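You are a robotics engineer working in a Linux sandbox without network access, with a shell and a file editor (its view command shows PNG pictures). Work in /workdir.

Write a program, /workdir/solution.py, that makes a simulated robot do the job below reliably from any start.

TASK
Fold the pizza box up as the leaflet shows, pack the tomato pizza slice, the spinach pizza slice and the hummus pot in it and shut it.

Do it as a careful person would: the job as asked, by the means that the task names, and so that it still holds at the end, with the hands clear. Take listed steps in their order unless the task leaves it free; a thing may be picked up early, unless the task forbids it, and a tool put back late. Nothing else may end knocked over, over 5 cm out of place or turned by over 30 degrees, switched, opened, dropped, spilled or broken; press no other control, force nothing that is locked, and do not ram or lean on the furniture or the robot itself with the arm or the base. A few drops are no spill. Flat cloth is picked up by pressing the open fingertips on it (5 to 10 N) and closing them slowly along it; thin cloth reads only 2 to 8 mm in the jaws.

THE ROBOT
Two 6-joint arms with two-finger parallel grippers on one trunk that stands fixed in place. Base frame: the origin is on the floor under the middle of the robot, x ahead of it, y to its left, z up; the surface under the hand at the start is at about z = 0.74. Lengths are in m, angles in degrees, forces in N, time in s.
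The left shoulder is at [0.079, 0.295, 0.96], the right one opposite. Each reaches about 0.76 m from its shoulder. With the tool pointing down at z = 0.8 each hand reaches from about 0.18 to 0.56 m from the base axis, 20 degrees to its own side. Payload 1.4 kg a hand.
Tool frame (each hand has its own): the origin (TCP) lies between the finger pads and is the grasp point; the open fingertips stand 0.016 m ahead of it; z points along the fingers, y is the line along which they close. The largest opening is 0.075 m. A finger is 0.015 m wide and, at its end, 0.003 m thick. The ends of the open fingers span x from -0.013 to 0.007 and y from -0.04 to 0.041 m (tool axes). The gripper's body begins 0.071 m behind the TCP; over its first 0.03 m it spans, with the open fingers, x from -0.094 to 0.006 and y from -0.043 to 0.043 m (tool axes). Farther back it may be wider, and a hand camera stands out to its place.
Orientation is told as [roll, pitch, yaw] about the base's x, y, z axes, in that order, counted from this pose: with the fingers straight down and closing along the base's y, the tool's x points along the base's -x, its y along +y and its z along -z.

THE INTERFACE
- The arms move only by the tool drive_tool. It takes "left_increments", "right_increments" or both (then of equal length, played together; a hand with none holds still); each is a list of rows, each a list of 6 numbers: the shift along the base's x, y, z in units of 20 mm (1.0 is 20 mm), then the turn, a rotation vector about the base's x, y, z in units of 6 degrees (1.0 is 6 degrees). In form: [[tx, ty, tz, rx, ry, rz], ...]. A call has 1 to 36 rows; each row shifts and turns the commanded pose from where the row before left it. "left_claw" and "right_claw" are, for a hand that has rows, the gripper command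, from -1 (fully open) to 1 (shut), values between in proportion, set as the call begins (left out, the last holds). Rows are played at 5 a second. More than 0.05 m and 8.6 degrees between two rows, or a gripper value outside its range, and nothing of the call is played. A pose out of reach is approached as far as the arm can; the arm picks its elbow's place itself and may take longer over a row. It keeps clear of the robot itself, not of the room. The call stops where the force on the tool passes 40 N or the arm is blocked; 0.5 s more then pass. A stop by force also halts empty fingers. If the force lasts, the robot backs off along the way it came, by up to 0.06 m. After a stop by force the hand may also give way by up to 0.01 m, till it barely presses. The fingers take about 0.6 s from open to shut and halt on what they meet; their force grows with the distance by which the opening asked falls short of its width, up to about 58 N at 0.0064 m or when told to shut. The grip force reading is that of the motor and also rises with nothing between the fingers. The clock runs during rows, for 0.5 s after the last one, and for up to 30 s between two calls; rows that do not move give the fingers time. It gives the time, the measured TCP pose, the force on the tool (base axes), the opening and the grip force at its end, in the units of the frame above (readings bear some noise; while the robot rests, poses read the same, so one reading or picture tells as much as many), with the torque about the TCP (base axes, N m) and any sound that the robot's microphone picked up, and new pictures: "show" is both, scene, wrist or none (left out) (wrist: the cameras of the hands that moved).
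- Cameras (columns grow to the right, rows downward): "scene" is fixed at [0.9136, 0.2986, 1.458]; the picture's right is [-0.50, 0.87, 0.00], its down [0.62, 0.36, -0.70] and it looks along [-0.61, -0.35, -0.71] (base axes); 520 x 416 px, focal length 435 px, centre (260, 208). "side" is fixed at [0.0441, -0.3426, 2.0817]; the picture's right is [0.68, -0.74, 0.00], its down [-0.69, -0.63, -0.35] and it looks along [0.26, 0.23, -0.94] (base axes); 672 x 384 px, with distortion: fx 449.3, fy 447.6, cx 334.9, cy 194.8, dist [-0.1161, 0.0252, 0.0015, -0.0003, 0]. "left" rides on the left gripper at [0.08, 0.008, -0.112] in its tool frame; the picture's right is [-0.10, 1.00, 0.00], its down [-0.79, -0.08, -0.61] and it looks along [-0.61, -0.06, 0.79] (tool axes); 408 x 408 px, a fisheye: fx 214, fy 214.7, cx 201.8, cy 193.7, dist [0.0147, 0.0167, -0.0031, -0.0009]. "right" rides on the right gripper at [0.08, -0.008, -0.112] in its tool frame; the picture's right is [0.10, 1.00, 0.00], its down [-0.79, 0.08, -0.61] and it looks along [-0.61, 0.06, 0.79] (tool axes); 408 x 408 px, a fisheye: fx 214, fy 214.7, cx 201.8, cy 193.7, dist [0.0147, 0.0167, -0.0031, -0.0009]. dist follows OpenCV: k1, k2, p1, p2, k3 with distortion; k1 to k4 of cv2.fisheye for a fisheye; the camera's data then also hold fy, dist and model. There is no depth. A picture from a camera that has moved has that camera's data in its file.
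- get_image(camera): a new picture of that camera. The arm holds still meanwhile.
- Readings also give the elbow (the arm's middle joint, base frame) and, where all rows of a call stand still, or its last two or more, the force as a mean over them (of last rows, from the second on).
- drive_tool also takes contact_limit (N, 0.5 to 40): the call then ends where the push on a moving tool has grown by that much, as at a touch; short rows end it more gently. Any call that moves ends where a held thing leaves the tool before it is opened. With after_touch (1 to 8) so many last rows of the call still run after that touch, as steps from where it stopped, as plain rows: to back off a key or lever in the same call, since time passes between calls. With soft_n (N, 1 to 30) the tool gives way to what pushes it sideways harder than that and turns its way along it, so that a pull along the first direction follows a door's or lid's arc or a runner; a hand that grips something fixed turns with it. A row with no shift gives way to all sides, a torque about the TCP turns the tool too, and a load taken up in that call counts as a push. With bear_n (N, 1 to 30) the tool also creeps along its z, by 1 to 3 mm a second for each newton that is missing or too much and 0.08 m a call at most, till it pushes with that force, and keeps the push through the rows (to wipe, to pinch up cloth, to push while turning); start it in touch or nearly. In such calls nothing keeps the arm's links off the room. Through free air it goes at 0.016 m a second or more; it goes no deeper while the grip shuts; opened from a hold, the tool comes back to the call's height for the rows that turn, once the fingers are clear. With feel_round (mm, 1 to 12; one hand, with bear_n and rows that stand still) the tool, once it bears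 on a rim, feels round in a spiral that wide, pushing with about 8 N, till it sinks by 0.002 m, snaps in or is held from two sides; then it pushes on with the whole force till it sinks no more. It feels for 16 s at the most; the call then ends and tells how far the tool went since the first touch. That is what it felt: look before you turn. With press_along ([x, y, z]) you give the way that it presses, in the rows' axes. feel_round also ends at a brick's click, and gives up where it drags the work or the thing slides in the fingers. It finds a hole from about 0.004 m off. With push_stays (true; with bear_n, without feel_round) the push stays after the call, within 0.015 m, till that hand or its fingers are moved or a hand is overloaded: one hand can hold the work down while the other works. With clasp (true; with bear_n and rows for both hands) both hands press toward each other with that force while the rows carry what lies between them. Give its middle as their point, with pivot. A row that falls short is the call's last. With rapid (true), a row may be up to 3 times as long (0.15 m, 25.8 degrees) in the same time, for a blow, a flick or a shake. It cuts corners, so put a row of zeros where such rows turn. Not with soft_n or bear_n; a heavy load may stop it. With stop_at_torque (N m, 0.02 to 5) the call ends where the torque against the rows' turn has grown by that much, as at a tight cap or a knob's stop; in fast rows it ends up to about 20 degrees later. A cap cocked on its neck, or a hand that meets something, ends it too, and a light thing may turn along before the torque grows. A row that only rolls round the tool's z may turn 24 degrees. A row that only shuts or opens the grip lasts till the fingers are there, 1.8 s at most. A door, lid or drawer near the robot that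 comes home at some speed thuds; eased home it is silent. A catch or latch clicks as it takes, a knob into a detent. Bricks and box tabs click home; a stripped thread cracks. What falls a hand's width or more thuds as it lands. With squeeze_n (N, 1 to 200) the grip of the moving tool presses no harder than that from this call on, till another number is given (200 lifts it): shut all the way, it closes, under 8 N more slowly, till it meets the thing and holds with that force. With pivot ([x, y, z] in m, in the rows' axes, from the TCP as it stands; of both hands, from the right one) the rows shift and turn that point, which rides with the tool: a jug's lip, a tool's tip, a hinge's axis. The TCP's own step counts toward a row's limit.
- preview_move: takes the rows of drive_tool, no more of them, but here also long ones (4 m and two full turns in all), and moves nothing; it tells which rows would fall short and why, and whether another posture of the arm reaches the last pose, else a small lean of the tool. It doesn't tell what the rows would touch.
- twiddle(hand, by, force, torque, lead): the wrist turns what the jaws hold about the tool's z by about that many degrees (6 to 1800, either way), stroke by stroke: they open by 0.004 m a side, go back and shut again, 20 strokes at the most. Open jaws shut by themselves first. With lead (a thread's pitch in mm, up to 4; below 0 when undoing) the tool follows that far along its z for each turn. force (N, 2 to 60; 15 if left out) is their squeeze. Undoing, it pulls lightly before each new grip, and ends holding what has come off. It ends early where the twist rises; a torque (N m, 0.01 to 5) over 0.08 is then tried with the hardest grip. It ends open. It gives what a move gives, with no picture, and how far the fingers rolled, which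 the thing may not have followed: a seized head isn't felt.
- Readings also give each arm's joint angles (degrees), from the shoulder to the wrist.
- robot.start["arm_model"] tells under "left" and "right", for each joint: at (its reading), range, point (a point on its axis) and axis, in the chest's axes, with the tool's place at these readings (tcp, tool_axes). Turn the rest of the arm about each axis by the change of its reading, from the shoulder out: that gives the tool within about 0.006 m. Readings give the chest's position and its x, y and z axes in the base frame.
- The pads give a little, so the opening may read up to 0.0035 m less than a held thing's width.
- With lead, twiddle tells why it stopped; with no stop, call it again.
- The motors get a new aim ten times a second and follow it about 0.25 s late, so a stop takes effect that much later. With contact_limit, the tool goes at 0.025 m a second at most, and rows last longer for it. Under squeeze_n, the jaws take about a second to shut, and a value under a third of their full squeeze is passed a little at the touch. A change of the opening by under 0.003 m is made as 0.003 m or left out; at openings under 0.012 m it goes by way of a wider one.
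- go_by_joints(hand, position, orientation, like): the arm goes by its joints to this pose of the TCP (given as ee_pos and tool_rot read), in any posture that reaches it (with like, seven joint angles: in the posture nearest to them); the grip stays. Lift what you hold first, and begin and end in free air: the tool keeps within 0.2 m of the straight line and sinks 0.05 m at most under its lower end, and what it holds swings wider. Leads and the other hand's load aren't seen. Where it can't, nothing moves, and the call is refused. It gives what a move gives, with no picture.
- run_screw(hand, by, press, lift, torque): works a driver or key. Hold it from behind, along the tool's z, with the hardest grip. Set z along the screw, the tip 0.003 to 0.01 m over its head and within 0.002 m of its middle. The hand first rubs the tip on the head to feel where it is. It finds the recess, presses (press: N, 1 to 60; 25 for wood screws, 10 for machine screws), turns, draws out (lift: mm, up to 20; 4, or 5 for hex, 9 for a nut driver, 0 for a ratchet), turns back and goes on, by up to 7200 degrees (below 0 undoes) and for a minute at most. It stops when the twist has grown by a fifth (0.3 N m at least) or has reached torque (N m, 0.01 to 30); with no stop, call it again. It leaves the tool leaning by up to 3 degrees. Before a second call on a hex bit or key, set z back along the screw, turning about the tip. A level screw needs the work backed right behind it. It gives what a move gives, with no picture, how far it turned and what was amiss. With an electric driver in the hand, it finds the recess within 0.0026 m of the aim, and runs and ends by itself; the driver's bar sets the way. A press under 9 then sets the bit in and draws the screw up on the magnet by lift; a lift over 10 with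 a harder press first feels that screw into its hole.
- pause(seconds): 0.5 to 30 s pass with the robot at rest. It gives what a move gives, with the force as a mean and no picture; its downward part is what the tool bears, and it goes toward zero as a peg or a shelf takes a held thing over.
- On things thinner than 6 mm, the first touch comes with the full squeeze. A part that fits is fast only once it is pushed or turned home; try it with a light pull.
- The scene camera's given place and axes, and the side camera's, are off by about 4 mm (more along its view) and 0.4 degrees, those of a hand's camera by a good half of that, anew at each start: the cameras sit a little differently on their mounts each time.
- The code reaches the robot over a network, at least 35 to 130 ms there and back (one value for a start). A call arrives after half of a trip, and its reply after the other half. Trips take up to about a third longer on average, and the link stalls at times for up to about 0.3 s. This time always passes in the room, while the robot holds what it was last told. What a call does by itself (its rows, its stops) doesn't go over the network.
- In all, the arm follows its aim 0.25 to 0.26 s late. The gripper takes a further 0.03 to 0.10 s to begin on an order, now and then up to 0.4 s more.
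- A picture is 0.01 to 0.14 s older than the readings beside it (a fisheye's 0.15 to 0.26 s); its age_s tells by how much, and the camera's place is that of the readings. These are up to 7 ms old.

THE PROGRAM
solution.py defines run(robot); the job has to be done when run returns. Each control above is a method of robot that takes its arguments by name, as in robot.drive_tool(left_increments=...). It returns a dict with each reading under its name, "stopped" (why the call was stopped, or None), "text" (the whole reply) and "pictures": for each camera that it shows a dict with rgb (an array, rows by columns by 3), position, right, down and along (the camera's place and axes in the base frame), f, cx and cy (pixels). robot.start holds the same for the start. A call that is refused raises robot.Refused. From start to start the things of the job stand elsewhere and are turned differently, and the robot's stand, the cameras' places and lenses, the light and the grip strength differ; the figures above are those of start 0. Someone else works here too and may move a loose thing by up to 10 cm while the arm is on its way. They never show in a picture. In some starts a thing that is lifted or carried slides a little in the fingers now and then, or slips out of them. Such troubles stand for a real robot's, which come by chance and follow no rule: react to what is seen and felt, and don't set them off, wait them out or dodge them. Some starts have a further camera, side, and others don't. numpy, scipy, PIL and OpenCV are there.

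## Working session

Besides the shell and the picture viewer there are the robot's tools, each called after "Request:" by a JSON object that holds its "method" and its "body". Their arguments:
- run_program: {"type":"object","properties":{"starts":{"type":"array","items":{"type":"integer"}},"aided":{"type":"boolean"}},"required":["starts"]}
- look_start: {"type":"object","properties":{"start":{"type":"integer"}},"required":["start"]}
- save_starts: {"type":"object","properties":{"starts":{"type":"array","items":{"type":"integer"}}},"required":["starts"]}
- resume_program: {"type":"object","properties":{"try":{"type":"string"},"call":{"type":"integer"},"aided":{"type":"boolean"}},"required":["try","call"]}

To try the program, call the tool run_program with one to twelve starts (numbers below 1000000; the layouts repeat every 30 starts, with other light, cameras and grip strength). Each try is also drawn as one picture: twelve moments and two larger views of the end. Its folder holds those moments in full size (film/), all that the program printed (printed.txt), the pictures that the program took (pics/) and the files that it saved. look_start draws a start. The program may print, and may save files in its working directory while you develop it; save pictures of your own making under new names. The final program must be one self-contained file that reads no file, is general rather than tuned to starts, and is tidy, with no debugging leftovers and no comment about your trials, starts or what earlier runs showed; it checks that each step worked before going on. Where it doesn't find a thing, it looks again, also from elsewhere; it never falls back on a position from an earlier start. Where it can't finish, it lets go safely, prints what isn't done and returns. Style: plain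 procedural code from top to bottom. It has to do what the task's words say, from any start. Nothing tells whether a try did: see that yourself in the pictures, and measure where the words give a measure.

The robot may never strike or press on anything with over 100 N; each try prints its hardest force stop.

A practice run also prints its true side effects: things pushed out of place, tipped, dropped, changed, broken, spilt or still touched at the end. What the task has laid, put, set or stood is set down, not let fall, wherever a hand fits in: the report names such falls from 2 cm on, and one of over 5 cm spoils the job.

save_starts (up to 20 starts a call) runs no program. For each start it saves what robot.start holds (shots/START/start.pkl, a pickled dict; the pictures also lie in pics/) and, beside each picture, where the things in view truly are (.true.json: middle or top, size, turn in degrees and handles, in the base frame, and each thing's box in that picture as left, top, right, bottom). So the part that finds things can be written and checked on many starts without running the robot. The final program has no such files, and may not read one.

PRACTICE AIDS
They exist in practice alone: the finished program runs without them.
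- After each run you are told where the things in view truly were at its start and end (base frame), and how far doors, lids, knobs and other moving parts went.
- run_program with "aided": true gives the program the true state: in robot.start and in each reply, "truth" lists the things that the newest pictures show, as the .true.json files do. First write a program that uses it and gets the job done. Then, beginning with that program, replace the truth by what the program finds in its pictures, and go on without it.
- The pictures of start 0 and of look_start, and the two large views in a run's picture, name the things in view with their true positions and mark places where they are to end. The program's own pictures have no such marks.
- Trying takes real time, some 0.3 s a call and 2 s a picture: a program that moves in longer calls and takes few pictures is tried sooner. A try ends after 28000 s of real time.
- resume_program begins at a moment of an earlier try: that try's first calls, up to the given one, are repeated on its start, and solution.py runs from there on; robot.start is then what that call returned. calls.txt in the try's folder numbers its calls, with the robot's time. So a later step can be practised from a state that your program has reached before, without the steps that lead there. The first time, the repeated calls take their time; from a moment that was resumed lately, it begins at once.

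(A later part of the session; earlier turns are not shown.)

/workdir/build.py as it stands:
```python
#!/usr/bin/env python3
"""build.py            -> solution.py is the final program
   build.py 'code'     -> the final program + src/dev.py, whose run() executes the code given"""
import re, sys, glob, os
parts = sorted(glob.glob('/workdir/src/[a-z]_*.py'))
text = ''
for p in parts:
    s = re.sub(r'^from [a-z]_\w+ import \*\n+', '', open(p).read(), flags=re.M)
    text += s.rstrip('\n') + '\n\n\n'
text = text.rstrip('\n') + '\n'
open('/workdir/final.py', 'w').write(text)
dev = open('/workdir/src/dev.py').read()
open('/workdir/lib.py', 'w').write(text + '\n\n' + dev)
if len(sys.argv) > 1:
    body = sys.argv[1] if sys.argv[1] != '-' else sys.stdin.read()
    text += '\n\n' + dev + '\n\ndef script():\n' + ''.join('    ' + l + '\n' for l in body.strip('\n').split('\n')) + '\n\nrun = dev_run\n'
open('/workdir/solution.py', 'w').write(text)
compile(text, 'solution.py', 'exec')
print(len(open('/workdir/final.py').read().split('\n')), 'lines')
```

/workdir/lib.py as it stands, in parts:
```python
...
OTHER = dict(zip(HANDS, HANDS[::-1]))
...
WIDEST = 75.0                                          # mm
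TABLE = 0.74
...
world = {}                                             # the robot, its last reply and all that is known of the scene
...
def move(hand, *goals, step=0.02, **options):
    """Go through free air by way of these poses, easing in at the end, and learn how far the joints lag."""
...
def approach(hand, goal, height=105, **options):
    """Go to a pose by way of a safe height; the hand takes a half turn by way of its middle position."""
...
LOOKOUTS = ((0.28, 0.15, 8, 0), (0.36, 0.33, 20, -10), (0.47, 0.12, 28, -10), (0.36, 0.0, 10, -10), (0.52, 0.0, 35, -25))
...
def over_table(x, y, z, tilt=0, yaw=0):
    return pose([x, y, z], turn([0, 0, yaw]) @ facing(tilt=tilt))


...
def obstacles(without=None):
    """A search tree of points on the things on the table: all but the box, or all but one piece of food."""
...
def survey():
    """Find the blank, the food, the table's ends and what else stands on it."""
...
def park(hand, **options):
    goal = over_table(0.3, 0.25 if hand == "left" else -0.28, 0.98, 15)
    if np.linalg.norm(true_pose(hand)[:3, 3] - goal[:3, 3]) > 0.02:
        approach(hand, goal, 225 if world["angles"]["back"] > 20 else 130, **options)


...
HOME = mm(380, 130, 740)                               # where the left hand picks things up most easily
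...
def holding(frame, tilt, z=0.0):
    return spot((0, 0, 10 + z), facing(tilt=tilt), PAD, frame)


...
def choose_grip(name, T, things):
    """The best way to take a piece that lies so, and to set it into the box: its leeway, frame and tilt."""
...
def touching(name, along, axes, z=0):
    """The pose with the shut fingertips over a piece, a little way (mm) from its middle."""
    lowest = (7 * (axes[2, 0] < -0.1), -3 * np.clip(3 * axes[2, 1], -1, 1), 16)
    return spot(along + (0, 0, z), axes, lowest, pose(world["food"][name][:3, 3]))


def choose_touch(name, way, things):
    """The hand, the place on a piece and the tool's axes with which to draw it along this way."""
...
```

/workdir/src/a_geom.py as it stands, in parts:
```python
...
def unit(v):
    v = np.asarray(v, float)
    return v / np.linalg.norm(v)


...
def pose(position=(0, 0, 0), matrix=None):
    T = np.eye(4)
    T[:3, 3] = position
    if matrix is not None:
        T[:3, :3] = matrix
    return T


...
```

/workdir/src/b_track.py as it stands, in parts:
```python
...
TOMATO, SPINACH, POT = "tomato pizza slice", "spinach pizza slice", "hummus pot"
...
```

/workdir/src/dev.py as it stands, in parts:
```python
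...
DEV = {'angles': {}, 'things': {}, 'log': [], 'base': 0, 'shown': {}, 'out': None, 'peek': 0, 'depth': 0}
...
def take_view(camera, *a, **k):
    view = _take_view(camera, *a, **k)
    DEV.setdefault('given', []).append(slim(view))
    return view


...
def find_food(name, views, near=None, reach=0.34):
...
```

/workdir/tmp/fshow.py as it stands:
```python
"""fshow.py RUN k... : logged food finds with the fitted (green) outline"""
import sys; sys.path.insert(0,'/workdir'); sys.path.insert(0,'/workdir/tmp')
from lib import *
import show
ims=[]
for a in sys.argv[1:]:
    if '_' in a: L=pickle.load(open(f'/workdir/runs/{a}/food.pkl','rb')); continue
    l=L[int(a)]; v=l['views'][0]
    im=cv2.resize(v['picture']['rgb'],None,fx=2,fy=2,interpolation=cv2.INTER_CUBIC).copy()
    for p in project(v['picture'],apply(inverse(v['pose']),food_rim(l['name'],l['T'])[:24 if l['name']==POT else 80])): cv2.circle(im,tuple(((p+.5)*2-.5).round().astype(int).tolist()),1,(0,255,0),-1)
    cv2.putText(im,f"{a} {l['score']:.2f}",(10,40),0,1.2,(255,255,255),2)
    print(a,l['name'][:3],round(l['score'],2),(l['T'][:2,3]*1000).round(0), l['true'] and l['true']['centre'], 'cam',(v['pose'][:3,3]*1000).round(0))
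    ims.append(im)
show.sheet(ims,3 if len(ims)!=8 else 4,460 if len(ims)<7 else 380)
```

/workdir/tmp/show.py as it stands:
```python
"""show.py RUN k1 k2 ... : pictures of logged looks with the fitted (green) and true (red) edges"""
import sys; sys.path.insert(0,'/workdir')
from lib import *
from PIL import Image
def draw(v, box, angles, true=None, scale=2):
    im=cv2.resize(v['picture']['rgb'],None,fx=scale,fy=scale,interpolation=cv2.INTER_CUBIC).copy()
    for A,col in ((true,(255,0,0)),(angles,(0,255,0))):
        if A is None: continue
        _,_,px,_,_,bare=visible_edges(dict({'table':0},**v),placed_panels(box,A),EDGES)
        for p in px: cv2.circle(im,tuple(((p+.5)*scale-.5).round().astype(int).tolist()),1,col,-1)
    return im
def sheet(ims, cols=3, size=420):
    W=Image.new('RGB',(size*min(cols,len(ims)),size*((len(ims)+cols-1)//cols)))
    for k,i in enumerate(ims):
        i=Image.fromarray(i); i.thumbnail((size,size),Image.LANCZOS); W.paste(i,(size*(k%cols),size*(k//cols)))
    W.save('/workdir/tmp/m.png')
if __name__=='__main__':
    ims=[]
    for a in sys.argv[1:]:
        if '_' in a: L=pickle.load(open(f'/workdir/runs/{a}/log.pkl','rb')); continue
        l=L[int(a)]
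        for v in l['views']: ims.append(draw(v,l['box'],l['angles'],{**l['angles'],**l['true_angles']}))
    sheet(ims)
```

```bash
cd /workdir && python3 tmp/fshow.py 114_start3 2 18 19 20 21 22; sed -n '/^def find_near_edge/,$p' src/d_see.py
```

```text
2 hum 0.6 [543. 355.] [0.616, 0.213, 0.75] cam [ 972.  542. 1400.]
18 hum 0.41 [610. 248.] [0.616, 0.213, 0.75] cam [517. 474. 888.]
19 hum 0.47 [ 213. -119.] [0.616, 0.213, 0.75] cam [ 183.  159. 1079.]
20 hum 0.39 [237.  31.] [0.616, 0.213, 0.75] cam [ 250.  355. 1054.]
21 hum 0.53 [621. 215.] [0.616, 0.213, 0.75] cam [ 350.  150. 1040.]
22 hum 0.42 [236.  29.] [0.616, 0.213, 0.75] cam [ 264.   26. 1074.]
def find_near_edge(views):
    world["near edge"] = table_end(views, 0, np.arange(0.08, 0.45, 0.002), np.arange(-0.45, 0.3, 0.01))
    for view in views:
        view["table"] = world["near edge"]


def box_points(box):
    """Points along the edges of the box as it is folded now, if it stood at this place."""
    panels = placed_panels(box, world["angles"])[EDGE_PANEL[::2]]
    return np.einsum("nij,nj->ni", panels[:, :3, :3], EDGE_POINT[::2]) + panels[:, :3, 3]


def food_rim(name, T, margin=0.0):
    """Points round the top and the bottom of a piece."""
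    size = FOOD_SIZE[name]
    corners = np.sign(RING[3::6]) * (size / 2 + margin)
    rim = RING * (size[0] / 2 + margin) if name == POT else np.linspace(corners, np.roll(corners, 1, 0), 20).reshape(-1, 3)
    return apply(T, np.vstack([rim, rim - [0, 0, size[2]]]))


def carve(view):
    """Strike out of the map of other things all cells round which a view shows only the table, the box or the food."""
    shapes = [apply(T, np.c_[outline, np.zeros(len(outline))])
              for T, (_, _, _, outline) in zip(placed_panels(world["box"], world["angles"]), PANELS.values())]
    known = np.zeros(view["brown"].shape, np.uint8)
    for shape in shapes + [food_rim(name, T, 0.008) for name, T in world["food"].items()]:
        rim = np.linspace(shape, np.roll(shape, 1, 0), 6).reshape(-1, 3)
        pixels = project(view["picture"], apply(inverse(view["pose"]), rim))
        cv2.fillConvexPoly(known, cv2.convexHull(pixels.round().astype(np.int32)), 1)
    clear = view["free"] * np.maximum(cv2.dilate(known, np.ones((5, 5), np.uint8)), view["brown"] < 0.27)
    room = cv2.distanceTransform(clear.astype(np.uint8), cv2.DIST_L2, 3) / view["picture"]["f"]
    world["taken"] &= seen_at(view, room, CELLS) * np.linalg.norm(CELLS - view["pose"][:3, 3], axis=-1) < 0.005


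def other_things():
    """Points on what stands on the table beside the box and the food."""
    taken = world["taken"]
    standing = cv2.morphologyEx(taken[..., :2].all(2).astype(np.uint8), cv2.MORPH_OPEN, np.ones((3, 3), np.uint8))
    cells = CELLS[taken & (cv2.distanceTransform(1 - standing, cv2.DIST_L2, 3) < 2.5)[..., None]]
    return np.vstack([cells, cells + [0, 0, 0.01], [0, 0, 0]])


def obstacles(without=None):
    """A search tree of points on the things on the table: all but the box, or all but one piece of food."""
    points = [other_things()]
    points += [food_rim(name, T, margin) for name, T in world["food"].items() if name != without for margin in (0, -0.012)]
    if without:
        points += [box_points(world["box"])] + [food_rim(name, world["box"] @ T) for name, T in world["packed"].items()]
    return cKDTree(np.vstack(points))


def in_box(T):
    return (np.abs(apply(inverse(world["box"]), T[:3, 3])[:2]) < (0.091, 0.081)).all()


def find_food(name, views, near=pose([0.5, 0.12, TABLE]), reach=0.34):
    """Search the table, or the neighbourhood of a place, for a piece of food. Gives whether it showed clearly."""
    T = level(near) @ pose([0, 0, FOOD_SIZE[name][2] + CARD * (reach < 0.2 and in_box(near))])
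    T, score = search_food(views, name, T, reach, 180 if reach > 0.05 else 15)
    if score > 0.55:
        world["food"][name] = T
    return score > 0.55


def survey():
    """Find the blank, the food, the table's ends and what else stands on it."""
    world.update(angles=dict.fromkeys(HINGES, 0.0), play=dict.fromkeys(HINGES, 0.2), doubts={}, food={}, packed={}, attempts=[], box=np.eye(4))
    world["near edge"] = 0.0
    for hand in HANDS:
        calibrate_mount(hand, world["robot"].start)
    views = find_blank()
    for x, y, tilt, yaw in LOOKOUTS[:3]:
        find_near_edge(views)
        move("left", over_table(x, y, 0.98, tilt, yaw), step=0.035)
        try:
            views += look("left")[:1]
        except Halted:
            views.append(take_view("left"))
    for name in FOOD_SIZE:
        find_food(name, [view for view in views if view["camera"] != "right"])
    world["wall"] = table_end(views, 1, np.arange(-0.8, -0.3, 0.002), world["near edge"] + np.arange(0.02, 0.35, 0.01))
    world["far limit"] = box_points(world["box"])[:, 0].max() + 0.03
    world["taken"] = CELLS[..., 0] > world["near edge"] + 0.015
    for view in views:
        if view["camera"] in HANDS:
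            carve(view)
    return views
```

View /workdir/tmp/m.png

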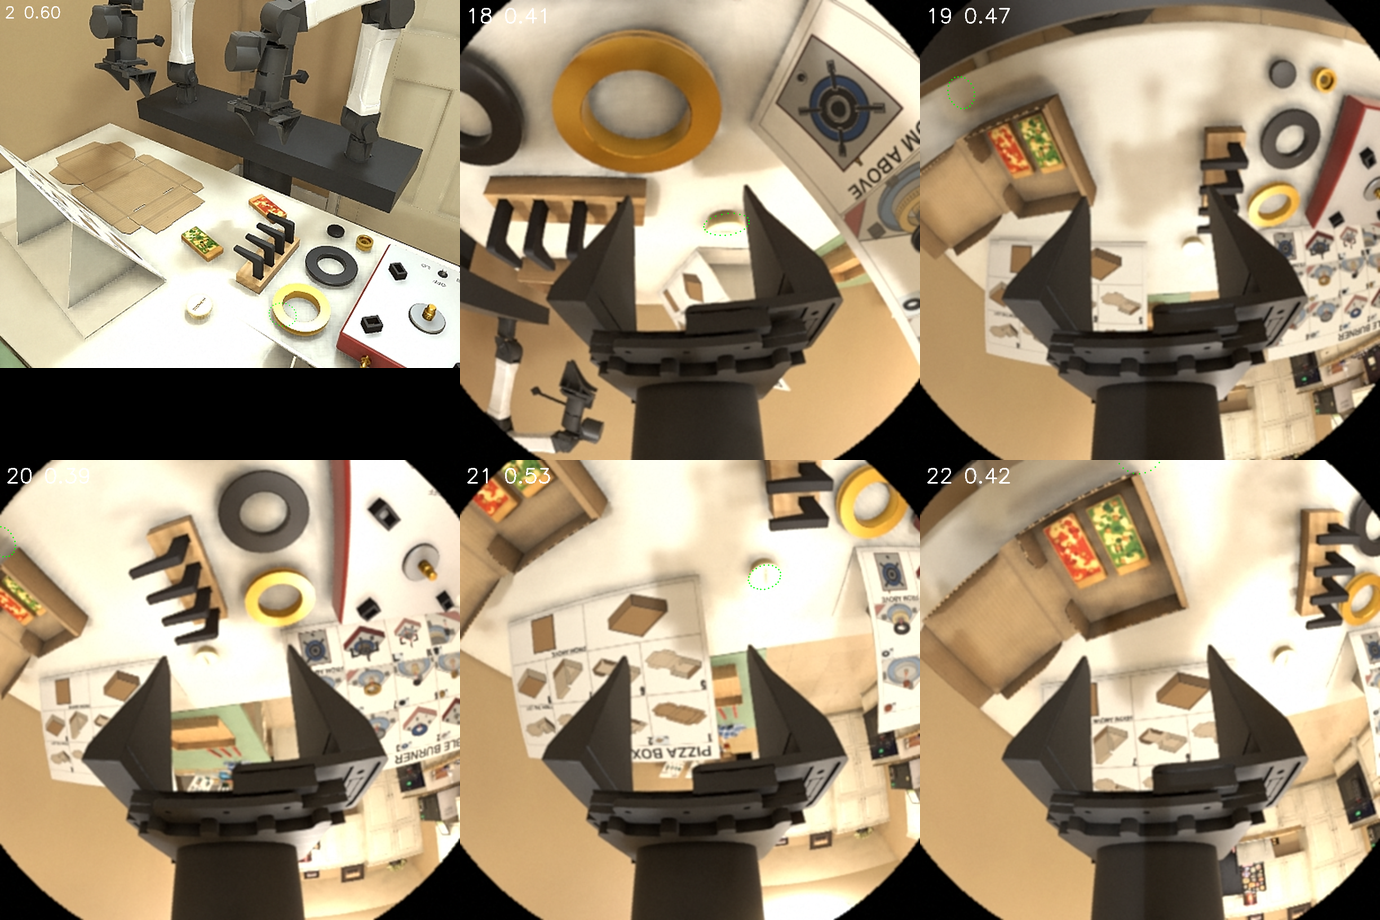

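```bash
cd /workdir && grep -n "^LOOKOUTS" -A2 src/*.py; sed -n '/^def find_food/,/^def food_truth/p' src/dev.py; sed -n '/^def slim/,/^def box_error/p' src/dev.py; sed -n '/^def view_of/,/^def /p' src/*.py | head -40; sed -n '/^def best_places/,/^$/p;/^def seen_at/,/^$/p' src/b_track.py; cat > tmp/potdata.txt <<'EOF'
survey()
t = DEV['things'][POT]['centre']
for x, y, tilt, yaw in LOOKOUTS:
    approach("left", over_table(x, y, 0.98, tilt, yaw), jaws=WIDEST, squeeze_n=200)
    find_food(POT, [take_view(camera) for camera in ("left", *world["cameras"])])
T = pose([t[0], t[1], TABLE + 0.021])
if POT in world["food"] and np.linalg.norm((world["food"][POT] - T)[:2, 3]) < 0.025:
    T = world["food"][POT]
world["food"][POT] = T
things = obstacles(POT)
rating, frame, tilt = choose_grip(POT, T, things)
if rating > 0:
    approach("left", holding(frame, tilt, 60), jaws=70, squeeze_n=200)
    find_food(POT, [take_view("left")], T, 0.13)
    move("left", holding(frame, tilt, 40))
    find_food(POT, [take_view("left")], T, 0.024)
else:
    hand, along, axes = choose_touch(POT, 0.02 * unit((HOME - T[:3, 3]) * [1, 1, 0]), things)
    park(OTHER[hand])
    approach(hand, touching(POT, along, axes, 60), 105 if hand == "left" else 200, jaws=0, squeeze_n=200)
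    find_food(POT, [take_view(hand)], T, 0.13)
EOF
./build.py - < tmp/potdata.txt; du -sh runs; df -h /workdir | tail -1
```

```text
src/d_see.py:7:LOOKOUTS = ((0.28, 0.15, 8, 0), (0.36, 0.33, 20, -10), (0.47, 0.12, 28, -10), (0.36, 0.0, 10, -10), (0.52, 0.0, 35, -25))
src/d_see.py-8-CELLS = np.stack(np.meshgrid(np.arange(0.15, 0.8, 0.01), np.arange(0.06, 0.5, 0.01), TABLE + np.arange(0.005, 0.1, 0.015), indexing="ij"), -1)
src/d_see.py-9-
def find_food(name, views, near=None, reach=0.34):
    keep = []
    global search_food
    plain = search_food
    def spy(*a):
        keep.append(plain(*a)); return keep[-1]
    search_food = spy
    try:
        ok = _find_food(name, views) if near is None else _find_food(name, views, near, reach)
    finally:
        search_food = plain
    T, score = keep[-1]
    t = DEV['things'].get(name)
    err = '' if t is None else f"err {((T[:2, 3] - t['centre'][:2]) * 1000).round(0)}" + ('' if name == POT else f" {(heading(T) - t['yaw'] + 180) % 360 - 180:.0f}")
    if not ok or score < 0.65 or near is None or t and name != POT and abs((heading(T) - t['yaw'] + 180) % 360 - 180) > 90:
        print(f"food#{len(DEV.setdefault('food', []))} {name[:6]} {score:.2f} {'' if ok else 'MISSED'} {err}")
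    DEV.setdefault('food', []).append(dict(name=name, views=[slim(v) for v in views], near=near, T=T, score=score, true=copy.deepcopy(t), box=world['box']))
    return ok


def food_truth():
def slim(view):
    return {k: copy.copy(v) for k, v in view.items() if k not in ('light', 'free', 'shade', 'brown')}


def fat(v):
    return dict(v, **make_view(v['picture'], v['pose'], v['centre'], v['covariance'], v.get('table', world.get('near edge', 0))))


def box_error():
def view_of(camera, picture, doubt=1.0):
    if camera in HANDS:
        T, J = forward(camera, true_joints(camera))
        J = J * np.repeat([np.pi / 180, 1], 3)[:, None] * JOINT_DOUBT * doubt
        covariance = J @ J.T + np.diag(np.repeat([0.001, 0.1], 3)) ** 2
        view = make_view(picture, T @ world[camera]["mount"], T[:3, 3], covariance, world["near edge"])
        return dict(view, camera=camera, joints=true_joints(camera))
    T = world["cameras"].get(camera, camera_pose(picture))
    spread = [0.001, 0.06] if camera in world["cameras"] else [0.004, 0.35]
    return dict(make_view(picture, T, T[:3, 3], np.diag(np.repeat(spread, 3)) ** 2, world["near edge"]), camera=camera)


def take_view(camera, doubt=1.0):
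def seen_at(view, image, points):
    return sample(image, project(view["picture"], apply(inverse(view["pose"]), points)))

def best_places(score, T, reach, step, spins, count=1):
    """Try a pose shifted over a square grid and turned about its z; score(places, axes) rates the tries."""
    shifts = np.arange(-np.round(reach / step), np.round(reach / step) + 1) * step
    places = apply(T, np.stack(np.meshgrid(shifts, shifts, [0.0]), -1).reshape(-1, 3))
    axes = [T[:3, :3] @ turn([0, 0, spin]) for spin in spins]
    scores, found = np.array([score(places[:, None], R) for R in axes]), []
    for _ in range(count):
        j, k = np.unravel_index(scores.argmax(), scores.shape)
        found.append((scores[j, k], pose(places[k], axes[j])))
        scores[max(0, j - 2):j + 3, np.linalg.norm(places - places[k], axis=1) < 2.5 * step] = -np.inf
    return found

2381 lines
7.6G	runs
/dev/vda        252G  9.3G   72G  12% /
```

Request:
{"method": "run_program", "body": {"starts": [33,34,35,38,39,40,41,42,43,44,45,47], "aided": true}}

```text
start 33: the program ran to its end; ended at 72 s after 38 calls; force stops 0; side effects: none; picture: runs/116_start33/film.png
truly, at the start (base frame, m): pizza box middle [0.407, -0.19, 0.741], turned 175.0 degrees; tomato pizza slice middle [0.272, 0.158, 0.748], turned 161.0 degrees; pizza box inside top [0.407, -0.192, 0.743], turned 175.0 degrees; spinach pizza slice middle [0.474, 0.101, 0.748], turned -12.0 degrees; hummus pot middle [0.616, 0.213, 0.75], turned 0.0 degrees; burner body middle [0.413, 0.58, 0.788], turned -90.0 degrees; pizza box right side middle [0.292, -0.179, 0.741], turned to 0.0 degrees (shut 90.0, open 0.0); pizza box right front ear middle [0.302, -0.072, 0.741], turned to -0.0 degrees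 (shut 90.0, open 0.0); pizza box front wall middle [0.417, -0.084, 0.741], turned to -0.0 degrees (shut 90.0, open 0.0); small flame crown middle [0.248, 0.412, 0.75], turned -90.0 degrees; enamel ring middle [0.358, 0.377, 0.747], turned -90.0 degrees; pizza box wall top middle [0.42, -0.056, 0.741], turned to -0.0 degrees (shut 90.0, open 0.0); pizza box inner wall middle [0.422, -0.029, 0.741], turned to 0.0 degrees (shut 90.0, open 0.0); pizza box right back ear middle [0.282, -0.284, 0.741], turned to 0.0 degrees (shut 90.0, open 0.0); small enamel disc middle [0.248, 0.34, 0.747], turned -90.0 degrees; pizza box back wall middle [0.397, -0.296, 0.741], turned to -0.0 degrees (shut 90.0, open 0.0)
truly, at the end (base frame, m): pizza box middle [0.407, -0.19, 0.741], turned 175.0 degrees; tomato pizza slice middle [0.272, 0.158, 0.748], turned 161.0 degrees; pizza box inside top [0.407, -0.192, 0.743], turned 175.0 degrees; spinach pizza slice middle [0.474, 0.101, 0.748], turned -12.0 degrees; hummus pot middle [0.616, 0.213, 0.75], turned 0.0 degrees; pan support middle [0.491, 0.244, 0.781], turned 90.0 degrees; pan support middle [0.447, 0.244, 0.781], turned 90.0 degrees; drying block middle [0.425, 0.258, 0.752], turned -90.0 degrees; large flame crown middle [0.502, 0.377, 0.75], turned -90.0 degrees; pan support middle [0.403, 0.244, 0.781], turned 90.0 degrees; pizza box right back ear middle [0.282, -0.284, 0.741], turned to 0.0 degrees (shut 90.0, open 0.0); pizza box right lid wing middle [0.282, -0.39, 0.741], turned to 0.0 degrees (shut 90.0, open 0.0); pizza box back wall middle [0.397, -0.296, 0.741], turned to -0.0 degrees (shut 90.0, open 0.0); pizza box lid middle [0.388, -0.396, 0.741], turned to 0.0 degrees (shut 90.0, open 0.0); pan support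 middle [0.359, 0.244, 0.781], turned 90.0 degrees; pizza box right side middle [0.292, -0.179, 0.741], turned to 0.0 degrees (shut 90.0, open 0.0)
truly, parts that move: pizza box right side turns from 90 (shut) to 0 (open) degrees: 0 at the start, 0 to 0 on the way, 0 at the end; pizza box right front ear turns from 90 (shut) to 0 (open) degrees: -0 at the start, -0 to -0 on the way, -0 at the end; pizza box front wall turns from 90 (shut) to 0 (open) degrees: -0 at the start, -0 to -0 on the way, -0 at the end; pizza box wall top turns from 90 (shut) to 0 (open) degrees: -0 at the start, -0 to -0 on the way, -0 at the end; pizza box inner wall turns from 90 (shut) to 0 (open) degrees: 0 at the start, 0 to 0 on the way, 0 at the end; pizza box right back ear turns from 90 (shut) to 0 (open) degrees: 0 at the start, 0 to 0 on the way, 0 at the end; pizza box back wall turns from 90 (shut) to 0 (open) degrees: -0 at the start, -0 to -0 on the way, -0 at the end; pizza box right lid wing turns from 90 (shut) to 0 (open) degrees: 0 at the start, 0 to 0 on the way, 0 at the end

start 34: the program ran to its end; ended at 69 s after 37 calls; force stops 0; side effects: none; picture: runs/116_start34/film.png
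truly, at the start (base frame, m): pizza box middle [0.491, -0.015, 0.741], turned -158.0 degrees; tomato pizza slice middle [0.382, 0.283, 0.748], turned -16.0 degrees; pizza box inside top [0.492, -0.017, 0.743], turned -158.0 degrees; spinach pizza slice middle [0.521, 0.248, 0.748], turned -113.0 degrees; hummus pot middle [0.633, 0.173, 0.75], turned 75.0 degrees; pizza box right side middle [0.384, -0.059, 0.741], turned to 0.0 degrees (shut 90.0, open 0.0); pizza box inner wall middle [0.431, 0.135, 0.741], turned to 0.0 degrees (shut 90.0, open 0.0); pizza box right front ear middle [0.344, 0.041, 0.741], turned to -0.0 degrees (shut 90.0, open 0.0); pizza box right back ear middle [0.423, -0.157, 0.741], turned to 0.0 degrees (shut 90.0, open 0.0); pizza box wall top middle [0.441, 0.109, 0.741], turned to -0.0 degrees (shut 90.0, open 0.0); pan support middle [0.459, 0.344, 0.781], turned 90.0 degrees; pizza box front wall middle [0.452, 0.083, 0.741], turned to -0.0 degrees (shut 90.0, open 0.0); pan support middle [0.503, 0.344, 0.781], turned 90.0 degrees; pizza box back wall middle [0.531, -0.114, 0.741], turned to -0.0 degrees (shut 90.0, open 0.0); pizza box right lid wing middle [0.471, -0.25, 0.741], turned to 0.0 degrees (shut 90.0, open 0.0); pan support middle [0.547, 0.344, 0.781], turned 90.0 degrees
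truly, at the end (base frame, m): pizza box middle [0.491, -0.015, 0.741], turned -158.0 degrees; tomato pizza slice middle [0.382, 0.283, 0.748], turned -16.0 degrees; pizza box inside top [0.492, -0.017, 0.743], turned -158.0 degrees; spinach pizza slice middle [0.521, 0.248, 0.748], turned -113.0 degrees; hummus pot middle [0.633, 0.173, 0.75], turned 75.0 degrees; pizza box left front ear middle [0.559, 0.128, 0.741], turned to -0.0 degrees (shut 90.0, open 0.0); pizza box left side middle [0.599, 0.028, 0.741], turned to 0.0 degrees (shut 90.0, open 0.0); pan support middle [0.591, 0.344, 0.781], turned 90.0 degrees; pan support middle [0.547, 0.344, 0.781], turned 90.0 degrees; drying block middle [0.525, 0.358, 0.752], turned -90.0 degrees; pan support middle [0.503, 0.344, 0.781], turned 90.0 degrees; pizza box wall top middle [0.441, 0.109, 0.741], turned to -0.0 degrees (shut 90.0, open 0.0); pizza box front wall middle [0.452, 0.083, 0.741], turned to -0.0 degrees (shut 90.0, open 0.0); pizza box inner wall middle [0.431, 0.135, 0.741], turned to 0.0 degrees (shut 90.0, open 0.0); pan support middle [0.459, 0.344, 0.781], turned 90.0 degrees; pizza box left back ear middle [0.638, -0.07, 0.741], turned to 0.0 degrees (shut 90.0, open 0.0)
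truly, parts that move: pizza box right side turns from 90 (shut) to 0 (open) degrees: 0 at the start, 0 to 0 on the way, 0 at the end; pizza box inner wall turns from 90 (shut) to 0 (open) degrees: 0 at the start, 0 to 0 on the way, 0 at the end; pizza box right front ear turns from 90 (shut) to 0 (open) degrees: -0 at the start, -0 to -0 on the way, -0 at the end; pizza box right back ear turns from 90 (shut) to 0 (open) degrees: 0 at the start, 0 to 0 on the way, 0 at the end; pizza box wall top turns from 90 (shut) to 0 (open) degrees: -0 at the start, -0 to -0 on the way, -0 at the end; pizza box front wall turns from 90 (shut) to 0 (open) degrees: -0 at the start, -0 to -0 on the way, -0 at the end; pizza box back wall turns from 90 (shut) to 0 (open) degrees: -0 at the start, -0 to -0 on the way, -0 at the end; pizza box right lid wing turns from 90 (shut) to 0 (open) degrees: 0 at the start, 0 to 0 on the way, 0 at the end

start 35: the program ran to its end; ended at 70 s after 38 calls; force stops 0; side effects: none; picture: runs/116_start35/film.png
truly, at the start (base frame, m): pizza box middle [0.397, -0.103, 0.741], turned -159.0 degrees; tomato pizza slice middle [0.259, 0.2, 0.748], turned 24.0 degrees; pizza box inside top [0.398, -0.104, 0.743], turned -159.0 degrees; spinach pizza slice middle [0.404, 0.176, 0.748], turned 72.0 degrees; hummus pot middle [0.589, 0.119, 0.75], turned 7.0 degrees; pizza box right front ear middle [0.251, -0.043, 0.741], turned to -0.0 degrees (shut 90.0, open 0.0); pan support middle [0.359, 0.294, 0.781], turned 90.0 degrees; pan support middle [0.403, 0.294, 0.781], turned 90.0 degrees; pizza box front wall middle [0.36, -0.003, 0.741], turned to -0.0 degrees (shut 90.0, open 0.0); pizza box wall top middle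 [0.35, 0.023, 0.741], turned to -0.0 degrees (shut 90.0, open 0.0); pizza box right side middle [0.288, -0.143, 0.741], turned to 0.0 degrees (shut 90.0, open 0.0); pizza box inner wall middle [0.341, 0.049, 0.741], turned to 0.0 degrees (shut 90.0, open 0.0); pan support middle [0.447, 0.294, 0.781], turned 90.0 degrees; pan support middle [0.491, 0.294, 0.781], turned 90.0 degrees; drying block middle [0.425, 0.308, 0.752], turned -90.0 degrees; pizza box right back ear middle [0.326, -0.242, 0.741], turned to 0.0 degrees (shut 90.0, open 0.0)
truly, at the end (base frame, m): pizza box middle [0.397, -0.103, 0.741], turned -159.0 degrees; tomato pizza slice middle [0.259, 0.2, 0.748], turned 24.0 degrees; pizza box inside top [0.398, -0.104, 0.743], turned -159.0 degrees; spinach pizza slice middle [0.404, 0.176, 0.748], turned 72.0 degrees; hummus pot middle [0.589, 0.119, 0.75], turned 7.0 degrees; pizza box left front ear middle [0.468, 0.039, 0.741], turned to -0.0 degrees (shut 90.0, open 0.0); pan support middle [0.491, 0.294, 0.781], turned 90.0 degrees; pizza box left side middle [0.506, -0.062, 0.741], turned to 0.0 degrees (shut 90.0, open 0.0); pizza box right back ear middle [0.326, -0.242, 0.741], turned to 0.0 degrees (shut 90.0, open 0.0); pizza box right lid wing middle [0.372, -0.337, 0.741], turned to 0.0 degrees (shut 90.0, open 0.0); pan support middle [0.447, 0.294, 0.781], turned 90.0 degrees; drying block middle [0.425, 0.308, 0.752], turned -90.0 degrees; pizza box back wall middle [0.434, -0.202, 0.741], turned to -0.0 degrees (shut 90.0, open 0.0); pizza box lid middle [0.47, -0.297, 0.741], turned to 0.0 degrees (shut 90.0, open 0.0); pizza box right side middle [0.288, -0.143, 0.741], turned to 0.0 degrees (shut 90.0, open 0.0); pan support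 middle [0.403, 0.294, 0.781], turned 90.0 degrees
truly, parts that move: pizza box right front ear turns from 90 (shut) to 0 (open) degrees: -0 at the start, -0 to -0 on the way, -0 at the end; pizza box front wall turns from 90 (shut) to 0 (open) degrees: -0 at the start, -0 to -0 on the way, -0 at the end; pizza box wall top turns from 90 (shut) to 0 (open) degrees: -0 at the start, -0 to -0 on the way, -0 at the end; pizza box right side turns from 90 (shut) to 0 (open) degrees: 0 at the start, 0 to 0 on the way, 0 at the end; pizza box inner wall turns from 90 (shut) to 0 (open) degrees: 0 at the start, 0 to 0 on the way, 0 at the end; pizza box right back ear turns from 90 (shut) to 0 (open) degrees: 0 at the start, 0 to 0 on the way, 0 at the end; pizza box right lid wing turns from 90 (shut) to 0 (open) degrees: 0 at the start, 0 to 0 on the way, 0 at the end; pizza box back wall turns from 90 (shut) to 0 (open) degrees: -0 at the start, -0 to -0 on the way, -0 at the end

start 38: the program ran to its end; ended at 68 s after 37 calls; force stops 0; side effects: none; picture: runs/116_start38/film.png
truly, at the start (base frame, m): pizza box middle [0.424, -0.109, 0.741], turned -160.0 degrees; tomato pizza slice middle [0.349, 0.16, 0.748], turned -122.0 degrees; pizza box inside top [0.424, -0.111, 0.743], turned -160.0 degrees; spinach pizza slice middle [0.502, 0.089, 0.748], turned -116.0 degrees; hummus pot middle [0.645, 0.088, 0.75], turned -140.0 degrees; pan support middle [0.459, 0.194, 0.781], turned 90.0 degrees; pizza box inner wall middle [0.367, 0.042, 0.741], turned to 0.0 degrees (shut 90.0, open 0.0); pizza box wall top middle [0.377, 0.017, 0.741], turned to -0.0 degrees (shut 90.0, open 0.0); pizza box right side middle [0.315,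 -0.15, 0.741], turned to 0.0 degrees (shut 90.0, open 0.0); small enamel disc middle [0.348, 0.29, 0.747], turned -90.0 degrees; pan support middle [0.503, 0.194, 0.781], turned 90.0 degrees; pizza box front wall middle [0.386, -0.009, 0.741], turned to -0.0 degrees (shut 90.0, open 0.0); pizza box right front ear middle [0.277, -0.049, 0.741], turned to -0.0 degrees (shut 90.0, open 0.0); pizza box right back ear middle [0.352, -0.249, 0.741], turned to 0.0 degrees (shut 90.0, open 0.0); pan support middle [0.547, 0.194, 0.781], turned 90.0 degrees; pizza box left front ear middle [0.495, 0.032, 0.741], turned to -0.0 degrees (shut 90.0, open 0.0)
truly, at the end (base frame, m): pizza box middle [0.424, -0.109, 0.741], turned -160.0 degrees; tomato pizza slice middle [0.349, 0.16, 0.748], turned -122.0 degrees; pizza box inside top [0.424, -0.111, 0.743], turned -160.0 degrees; spinach pizza slice middle [0.502, 0.089, 0.748], turned -116.0 degrees; hummus pot middle [0.645, 0.088, 0.75], turned -140.0 degrees; pan support middle [0.591, 0.194, 0.781], turned 90.0 degrees; pan support middle [0.547, 0.194, 0.781], turned 90.0 degrees; drying block middle [0.525, 0.208, 0.752], turned -90.0 degrees; pizza box left front ear middle [0.495, 0.032, 0.741], turned to -0.0 degrees (shut 90.0, open 0.0); pan support middle [0.503, 0.194, 0.781], turned 90.0 degrees; pizza box left side middle [0.532, -0.069, 0.741], turned to 0.0 degrees (shut 90.0, open 0.0); pan support middle [0.459, 0.194, 0.781], turned 90.0 degrees; pizza box right back ear middle [0.352, -0.249, 0.741], turned to 0.0 degrees (shut 90.0, open 0.0); large flame crown middle [0.602, 0.327, 0.75], turned -90.0 degrees; pizza box right lid wing middle [0.398, -0.343, 0.741], turned to 0.0 degrees (shut 90.0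, open 0.0); pizza box right side middle [0.315, -0.15, 0.741], turned to 0.0 degrees (shut 90.0, open 0.0)
truly, parts that move: pizza box inner wall turns from 90 (shut) to 0 (open) degrees: 0 at the start, 0 to 0 on the way, 0 at the end; pizza box wall top turns from 90 (shut) to 0 (open) degrees: -0 at the start, -0 to -0 on the way, -0 at the end; pizza box right side turns from 90 (shut) to 0 (open) degrees: 0 at the start, 0 to 0 on the way, 0 at the end; pizza box front wall turns from 90 (shut) to 0 (open) degrees: -0 at the start, -0 to -0 on the way, -0 at the end; pizza box right front ear turns from 90 (shut) to 0 (open) degrees: -0 at the start, -0 to -0 on the way, -0 at the end; pizza box right back ear turns from 90 (shut) to 0 (open) degrees: 0 at the start, 0 to 0 on the way, 0 at the end; pizza box left front ear turns from 90 (shut) to 0 (open) degrees: -0 at the start, -0 to -0 on the way, -0 at the end; pizza box right lid wing turns from 90 (shut) to 0 (open) degrees: 0 at the start, 0 to 0 on the way, 0 at the end

start 39: the program ran to its end; ended at 70 s after 37 calls; force stops 0; side effects: none; picture: runs/116_start39/film.png
truly, at the start (base frame, m): pizza box middle [0.452, -0.178, 0.741], turned 169.0 degrees; tomato pizza slice middle [0.363, 0.098, 0.748], turned 111.0 degrees; pizza box inside top [0.451, -0.18, 0.743], turned 169.0 degrees; spinach pizza slice middle [0.496, 0.054, 0.748], turned -104.0 degrees; hummus pot middle [0.601, 0.039, 0.75], turned -9.0 degrees; pizza box right back ear middle [0.317, -0.259, 0.741], turned to 0.0 degrees (shut 90.0, open 0.0); pan support middle [0.459, 0.144, 0.781], turned 90.0 degrees; pizza box right side middle [0.338, -0.155, 0.741], turned to 0.0 degrees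 (shut 90.0, open 0.0); small enamel disc middle [0.348, 0.24, 0.747], turned -90.0 degrees; pizza box back wall middle [0.431, -0.283, 0.741], turned to -0.0 degrees (shut 90.0, open 0.0); pizza box right lid wing middle [0.306, -0.364, 0.741], turned to 0.0 degrees (shut 90.0, open 0.0); pan support middle [0.503, 0.144, 0.781], turned 90.0 degrees; pizza box right front ear middle [0.359, -0.05, 0.741], turned to -0.0 degrees (shut 90.0, open 0.0); pizza box lid middle [0.41, -0.382, 0.741], turned to 0.0 degrees (shut 90.0, open 0.0); small flame crown middle [0.348, 0.312, 0.75], turned -90.0 degrees; pan support middle [0.547, 0.144, 0.781], turned 90.0 degrees
truly, at the end (base frame, m): pizza box middle [0.452, -0.178, 0.741], turned 169.0 degrees; tomato pizza slice middle [0.363, 0.098, 0.748], turned 111.0 degrees; pizza box inside top [0.451, -0.18, 0.743], turned 169.0 degrees; spinach pizza slice middle [0.496, 0.054, 0.748], turned -104.0 degrees; hummus pot middle [0.601, 0.039, 0.75], turned -9.0 degrees; pan support middle [0.591, 0.144, 0.781], turned 90.0 degrees; pan support middle [0.547, 0.144, 0.781], turned 90.0 degrees; pizza box inner wall middle [0.484, -0.02, 0.741], turned to 0.0 degrees (shut 90.0, open 0.0); pan support middle [0.503, 0.144, 0.781], turned 90.0 degrees; pizza box left front ear middle [0.587, -0.096, 0.741], turned to -0.0 degrees (shut 90.0, open 0.0); drying block middle [0.525, 0.158, 0.752], turned -90.0 degrees; pizza box wall top middle [0.478, -0.047, 0.741], turned to -0.0 degrees (shut 90.0, open 0.0); pan support middle [0.459, 0.144, 0.781], turned 90.0 degrees; pizza box front wall middle [0.473, -0.074, 0.741], turned to -0.0 degrees (shut 90.0, open 0.0); pizza box right back ear middle [0.317, -0.259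, 0.741], turned to 0.0 degrees (shut 90.0, open 0.0); pizza box right lid wing middle [0.306, -0.364, 0.741], turned to 0.0 degrees (shut 90.0, open 0.0)
truly, parts that move: pizza box right back ear turns from 90 (shut) to 0 (open) degrees: 0 at the start, 0 to 0 on the way, 0 at the end; pizza box right side turns from 90 (shut) to 0 (open) degrees: 0 at the start, 0 to 0 on the way, 0 at the end; pizza box back wall turns from 90 (shut) to 0 (open) degrees: -0 at the start, -0 to -0 on the way, -0 at the end; pizza box right lid wing turns from 90 (shut) to 0 (open) degrees: 0 at the start, 0 to 0 on the way, 0 at the end; pizza box right front ear turns from 90 (shut) to 0 (open) degrees: -0 at the start, -0 to -0 on the way, -0 at the end; pizza box lid turns from 90 (shut) to 0 (open) degrees: 0 at the start, 0 to 0 on the way, 0 at the end; pizza box lid flap turns from 90 (shut) to 0 (open) degrees: 0 at the start, 0 to 0 on the way, 0 at the end; pizza box left lid wing turns from 90 (shut) to 0 (open) degrees: 0 at the start, 0 to 0 on the way, 0 at the end

start 40: the program ran to its end; ended at 72 s after 38 calls; force stops 0; side effects: none; picture: runs/116_start40/film.png
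truly, at the start (base frame, m): pizza box middle [0.498, -0.061, 0.741], turned -175.0 degrees; tomato pizza slice middle [0.418, 0.335, 0.748], turned -42.0 degrees; pizza box inside top [0.498, -0.063, 0.743], turned -175.0 degrees; spinach pizza slice middle [0.636, 0.198, 0.748], turned 4.0 degrees; hummus pot middle [0.441, 0.216, 0.75], turned -133.0 degrees; pizza box right front ear middle [0.374, 0.037, 0.741], turned to -0.0 degrees (shut 90.0, open 0.0); pizza box right side middle [0.382, -0.07, 0.741], turned to 0.0 degrees (shut 90.0, open 0.0); pizza box inner wall middle [0.485, 0.1, 0.741], turned to 0.0 degrees (shut 90.0, open 0.0); pizza box wall top middle [0.487, 0.073, 0.741], turned to -0.0 degrees (shut 90.0, open 0.0); pan support middle [0.509, 0.344, 0.781], turned 90.0 degrees; pizza box front wall middle [0.489, 0.045, 0.741], turned to -0.0 degrees (shut 90.0, open 0.0); pizza box right back ear middle [0.391, -0.176, 0.741], turned to 0.0 degrees (shut 90.0, open 0.0); pan support middle [0.553, 0.344, 0.781], turned 90.0 degrees; small enamel disc middle [0.398, 0.44, 0.747], turned -90.0 degrees; pan support middle [0.597, 0.344, 0.781], turned 90.0 degrees; drying block middle [0.575, 0.358, 0.752], turned -90.0 degrees
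truly, at the end (base frame, m): pizza box middle [0.498, -0.061, 0.741], turned -175.0 degrees; tomato pizza slice middle [0.418, 0.335, 0.748], turned -42.0 degrees; pizza box inside top [0.498, -0.063, 0.743], turned -175.0 degrees; spinach pizza slice middle [0.636, 0.198, 0.748], turned 4.0 degrees; hummus pot middle [0.441, 0.216, 0.75], turned -133.0 degrees; pizza box inner wall middle [0.485, 0.1, 0.741], turned to 0.0 degrees (shut 90.0, open 0.0); pan support middle [0.509, 0.344, 0.781], turned 90.0 degrees; pizza box wall top middle [0.487, 0.073, 0.741], turned to -0.0 degrees (shut 90.0, open 0.0); pan support middle [0.553, 0.344, 0.781], turned 90.0 degrees; pizza box front wall middle [0.489, 0.045, 0.741], turned to -0.0 degrees (shut 90.0, open 0.0); drying block middle [0.575, 0.358, 0.752], turned -90.0 degrees; pizza box right front ear middle [0.374, 0.037, 0.741], turned to -0.0 degrees (shut 90.0, open 0.0); pan support middle [0.597, 0.344, 0.781], turned 90.0 degrees; pizza box right lid wing middle [0.41, -0.279, 0.741], turned to 0.0 degrees (shut 90.0, open 0.0); pizza box right back ear middle [0.391, -0.176, 0.741], turned to 0.0 degrees (shut 90.0, open 0.0); small enamel disc middle [0.398, 0.44, 0.747], turned -90.0 degrees
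truly, parts that move: pizza box right front ear turns from 90 (shut) to 0 (open) degrees: -0 at the start, -0 to -0 on the way, -0 at the end; pizza box right side turns from 90 (shut) to 0 (open) degrees: 0 at the start, 0 to 0 on the way, 0 at the end; pizza box inner wall turns from 90 (shut) to 0 (open) degrees: 0 at the start, 0 to 0 on the way, 0 at the end; pizza box wall top turns from 90 (shut) to 0 (open) degrees: -0 at the start, -0 to -0 on the way, -0 at the end; pizza box front wall turns from 90 (shut) to 0 (open) degrees: -0 at the start, -0 to -0 on the way, -0 at the end; pizza box right back ear turns from 90 (shut) to 0 (open) degrees: 0 at the start, 0 to 0 on the way, 0 at the end; pizza box right lid wing turns from 90 (shut) to 0 (open) degrees: 0 at the start, 0 to 0 on the way, 0 at the end; pizza box lid turns from 90 (shut) to 0 (open) degrees: 0 at the start, 0 to 0 on the way, 0 at the end

start 41: the program ran to its end; ended at 69 s after 38 calls; force stops 0; side effects: none; picture: runs/116_start41/film.png
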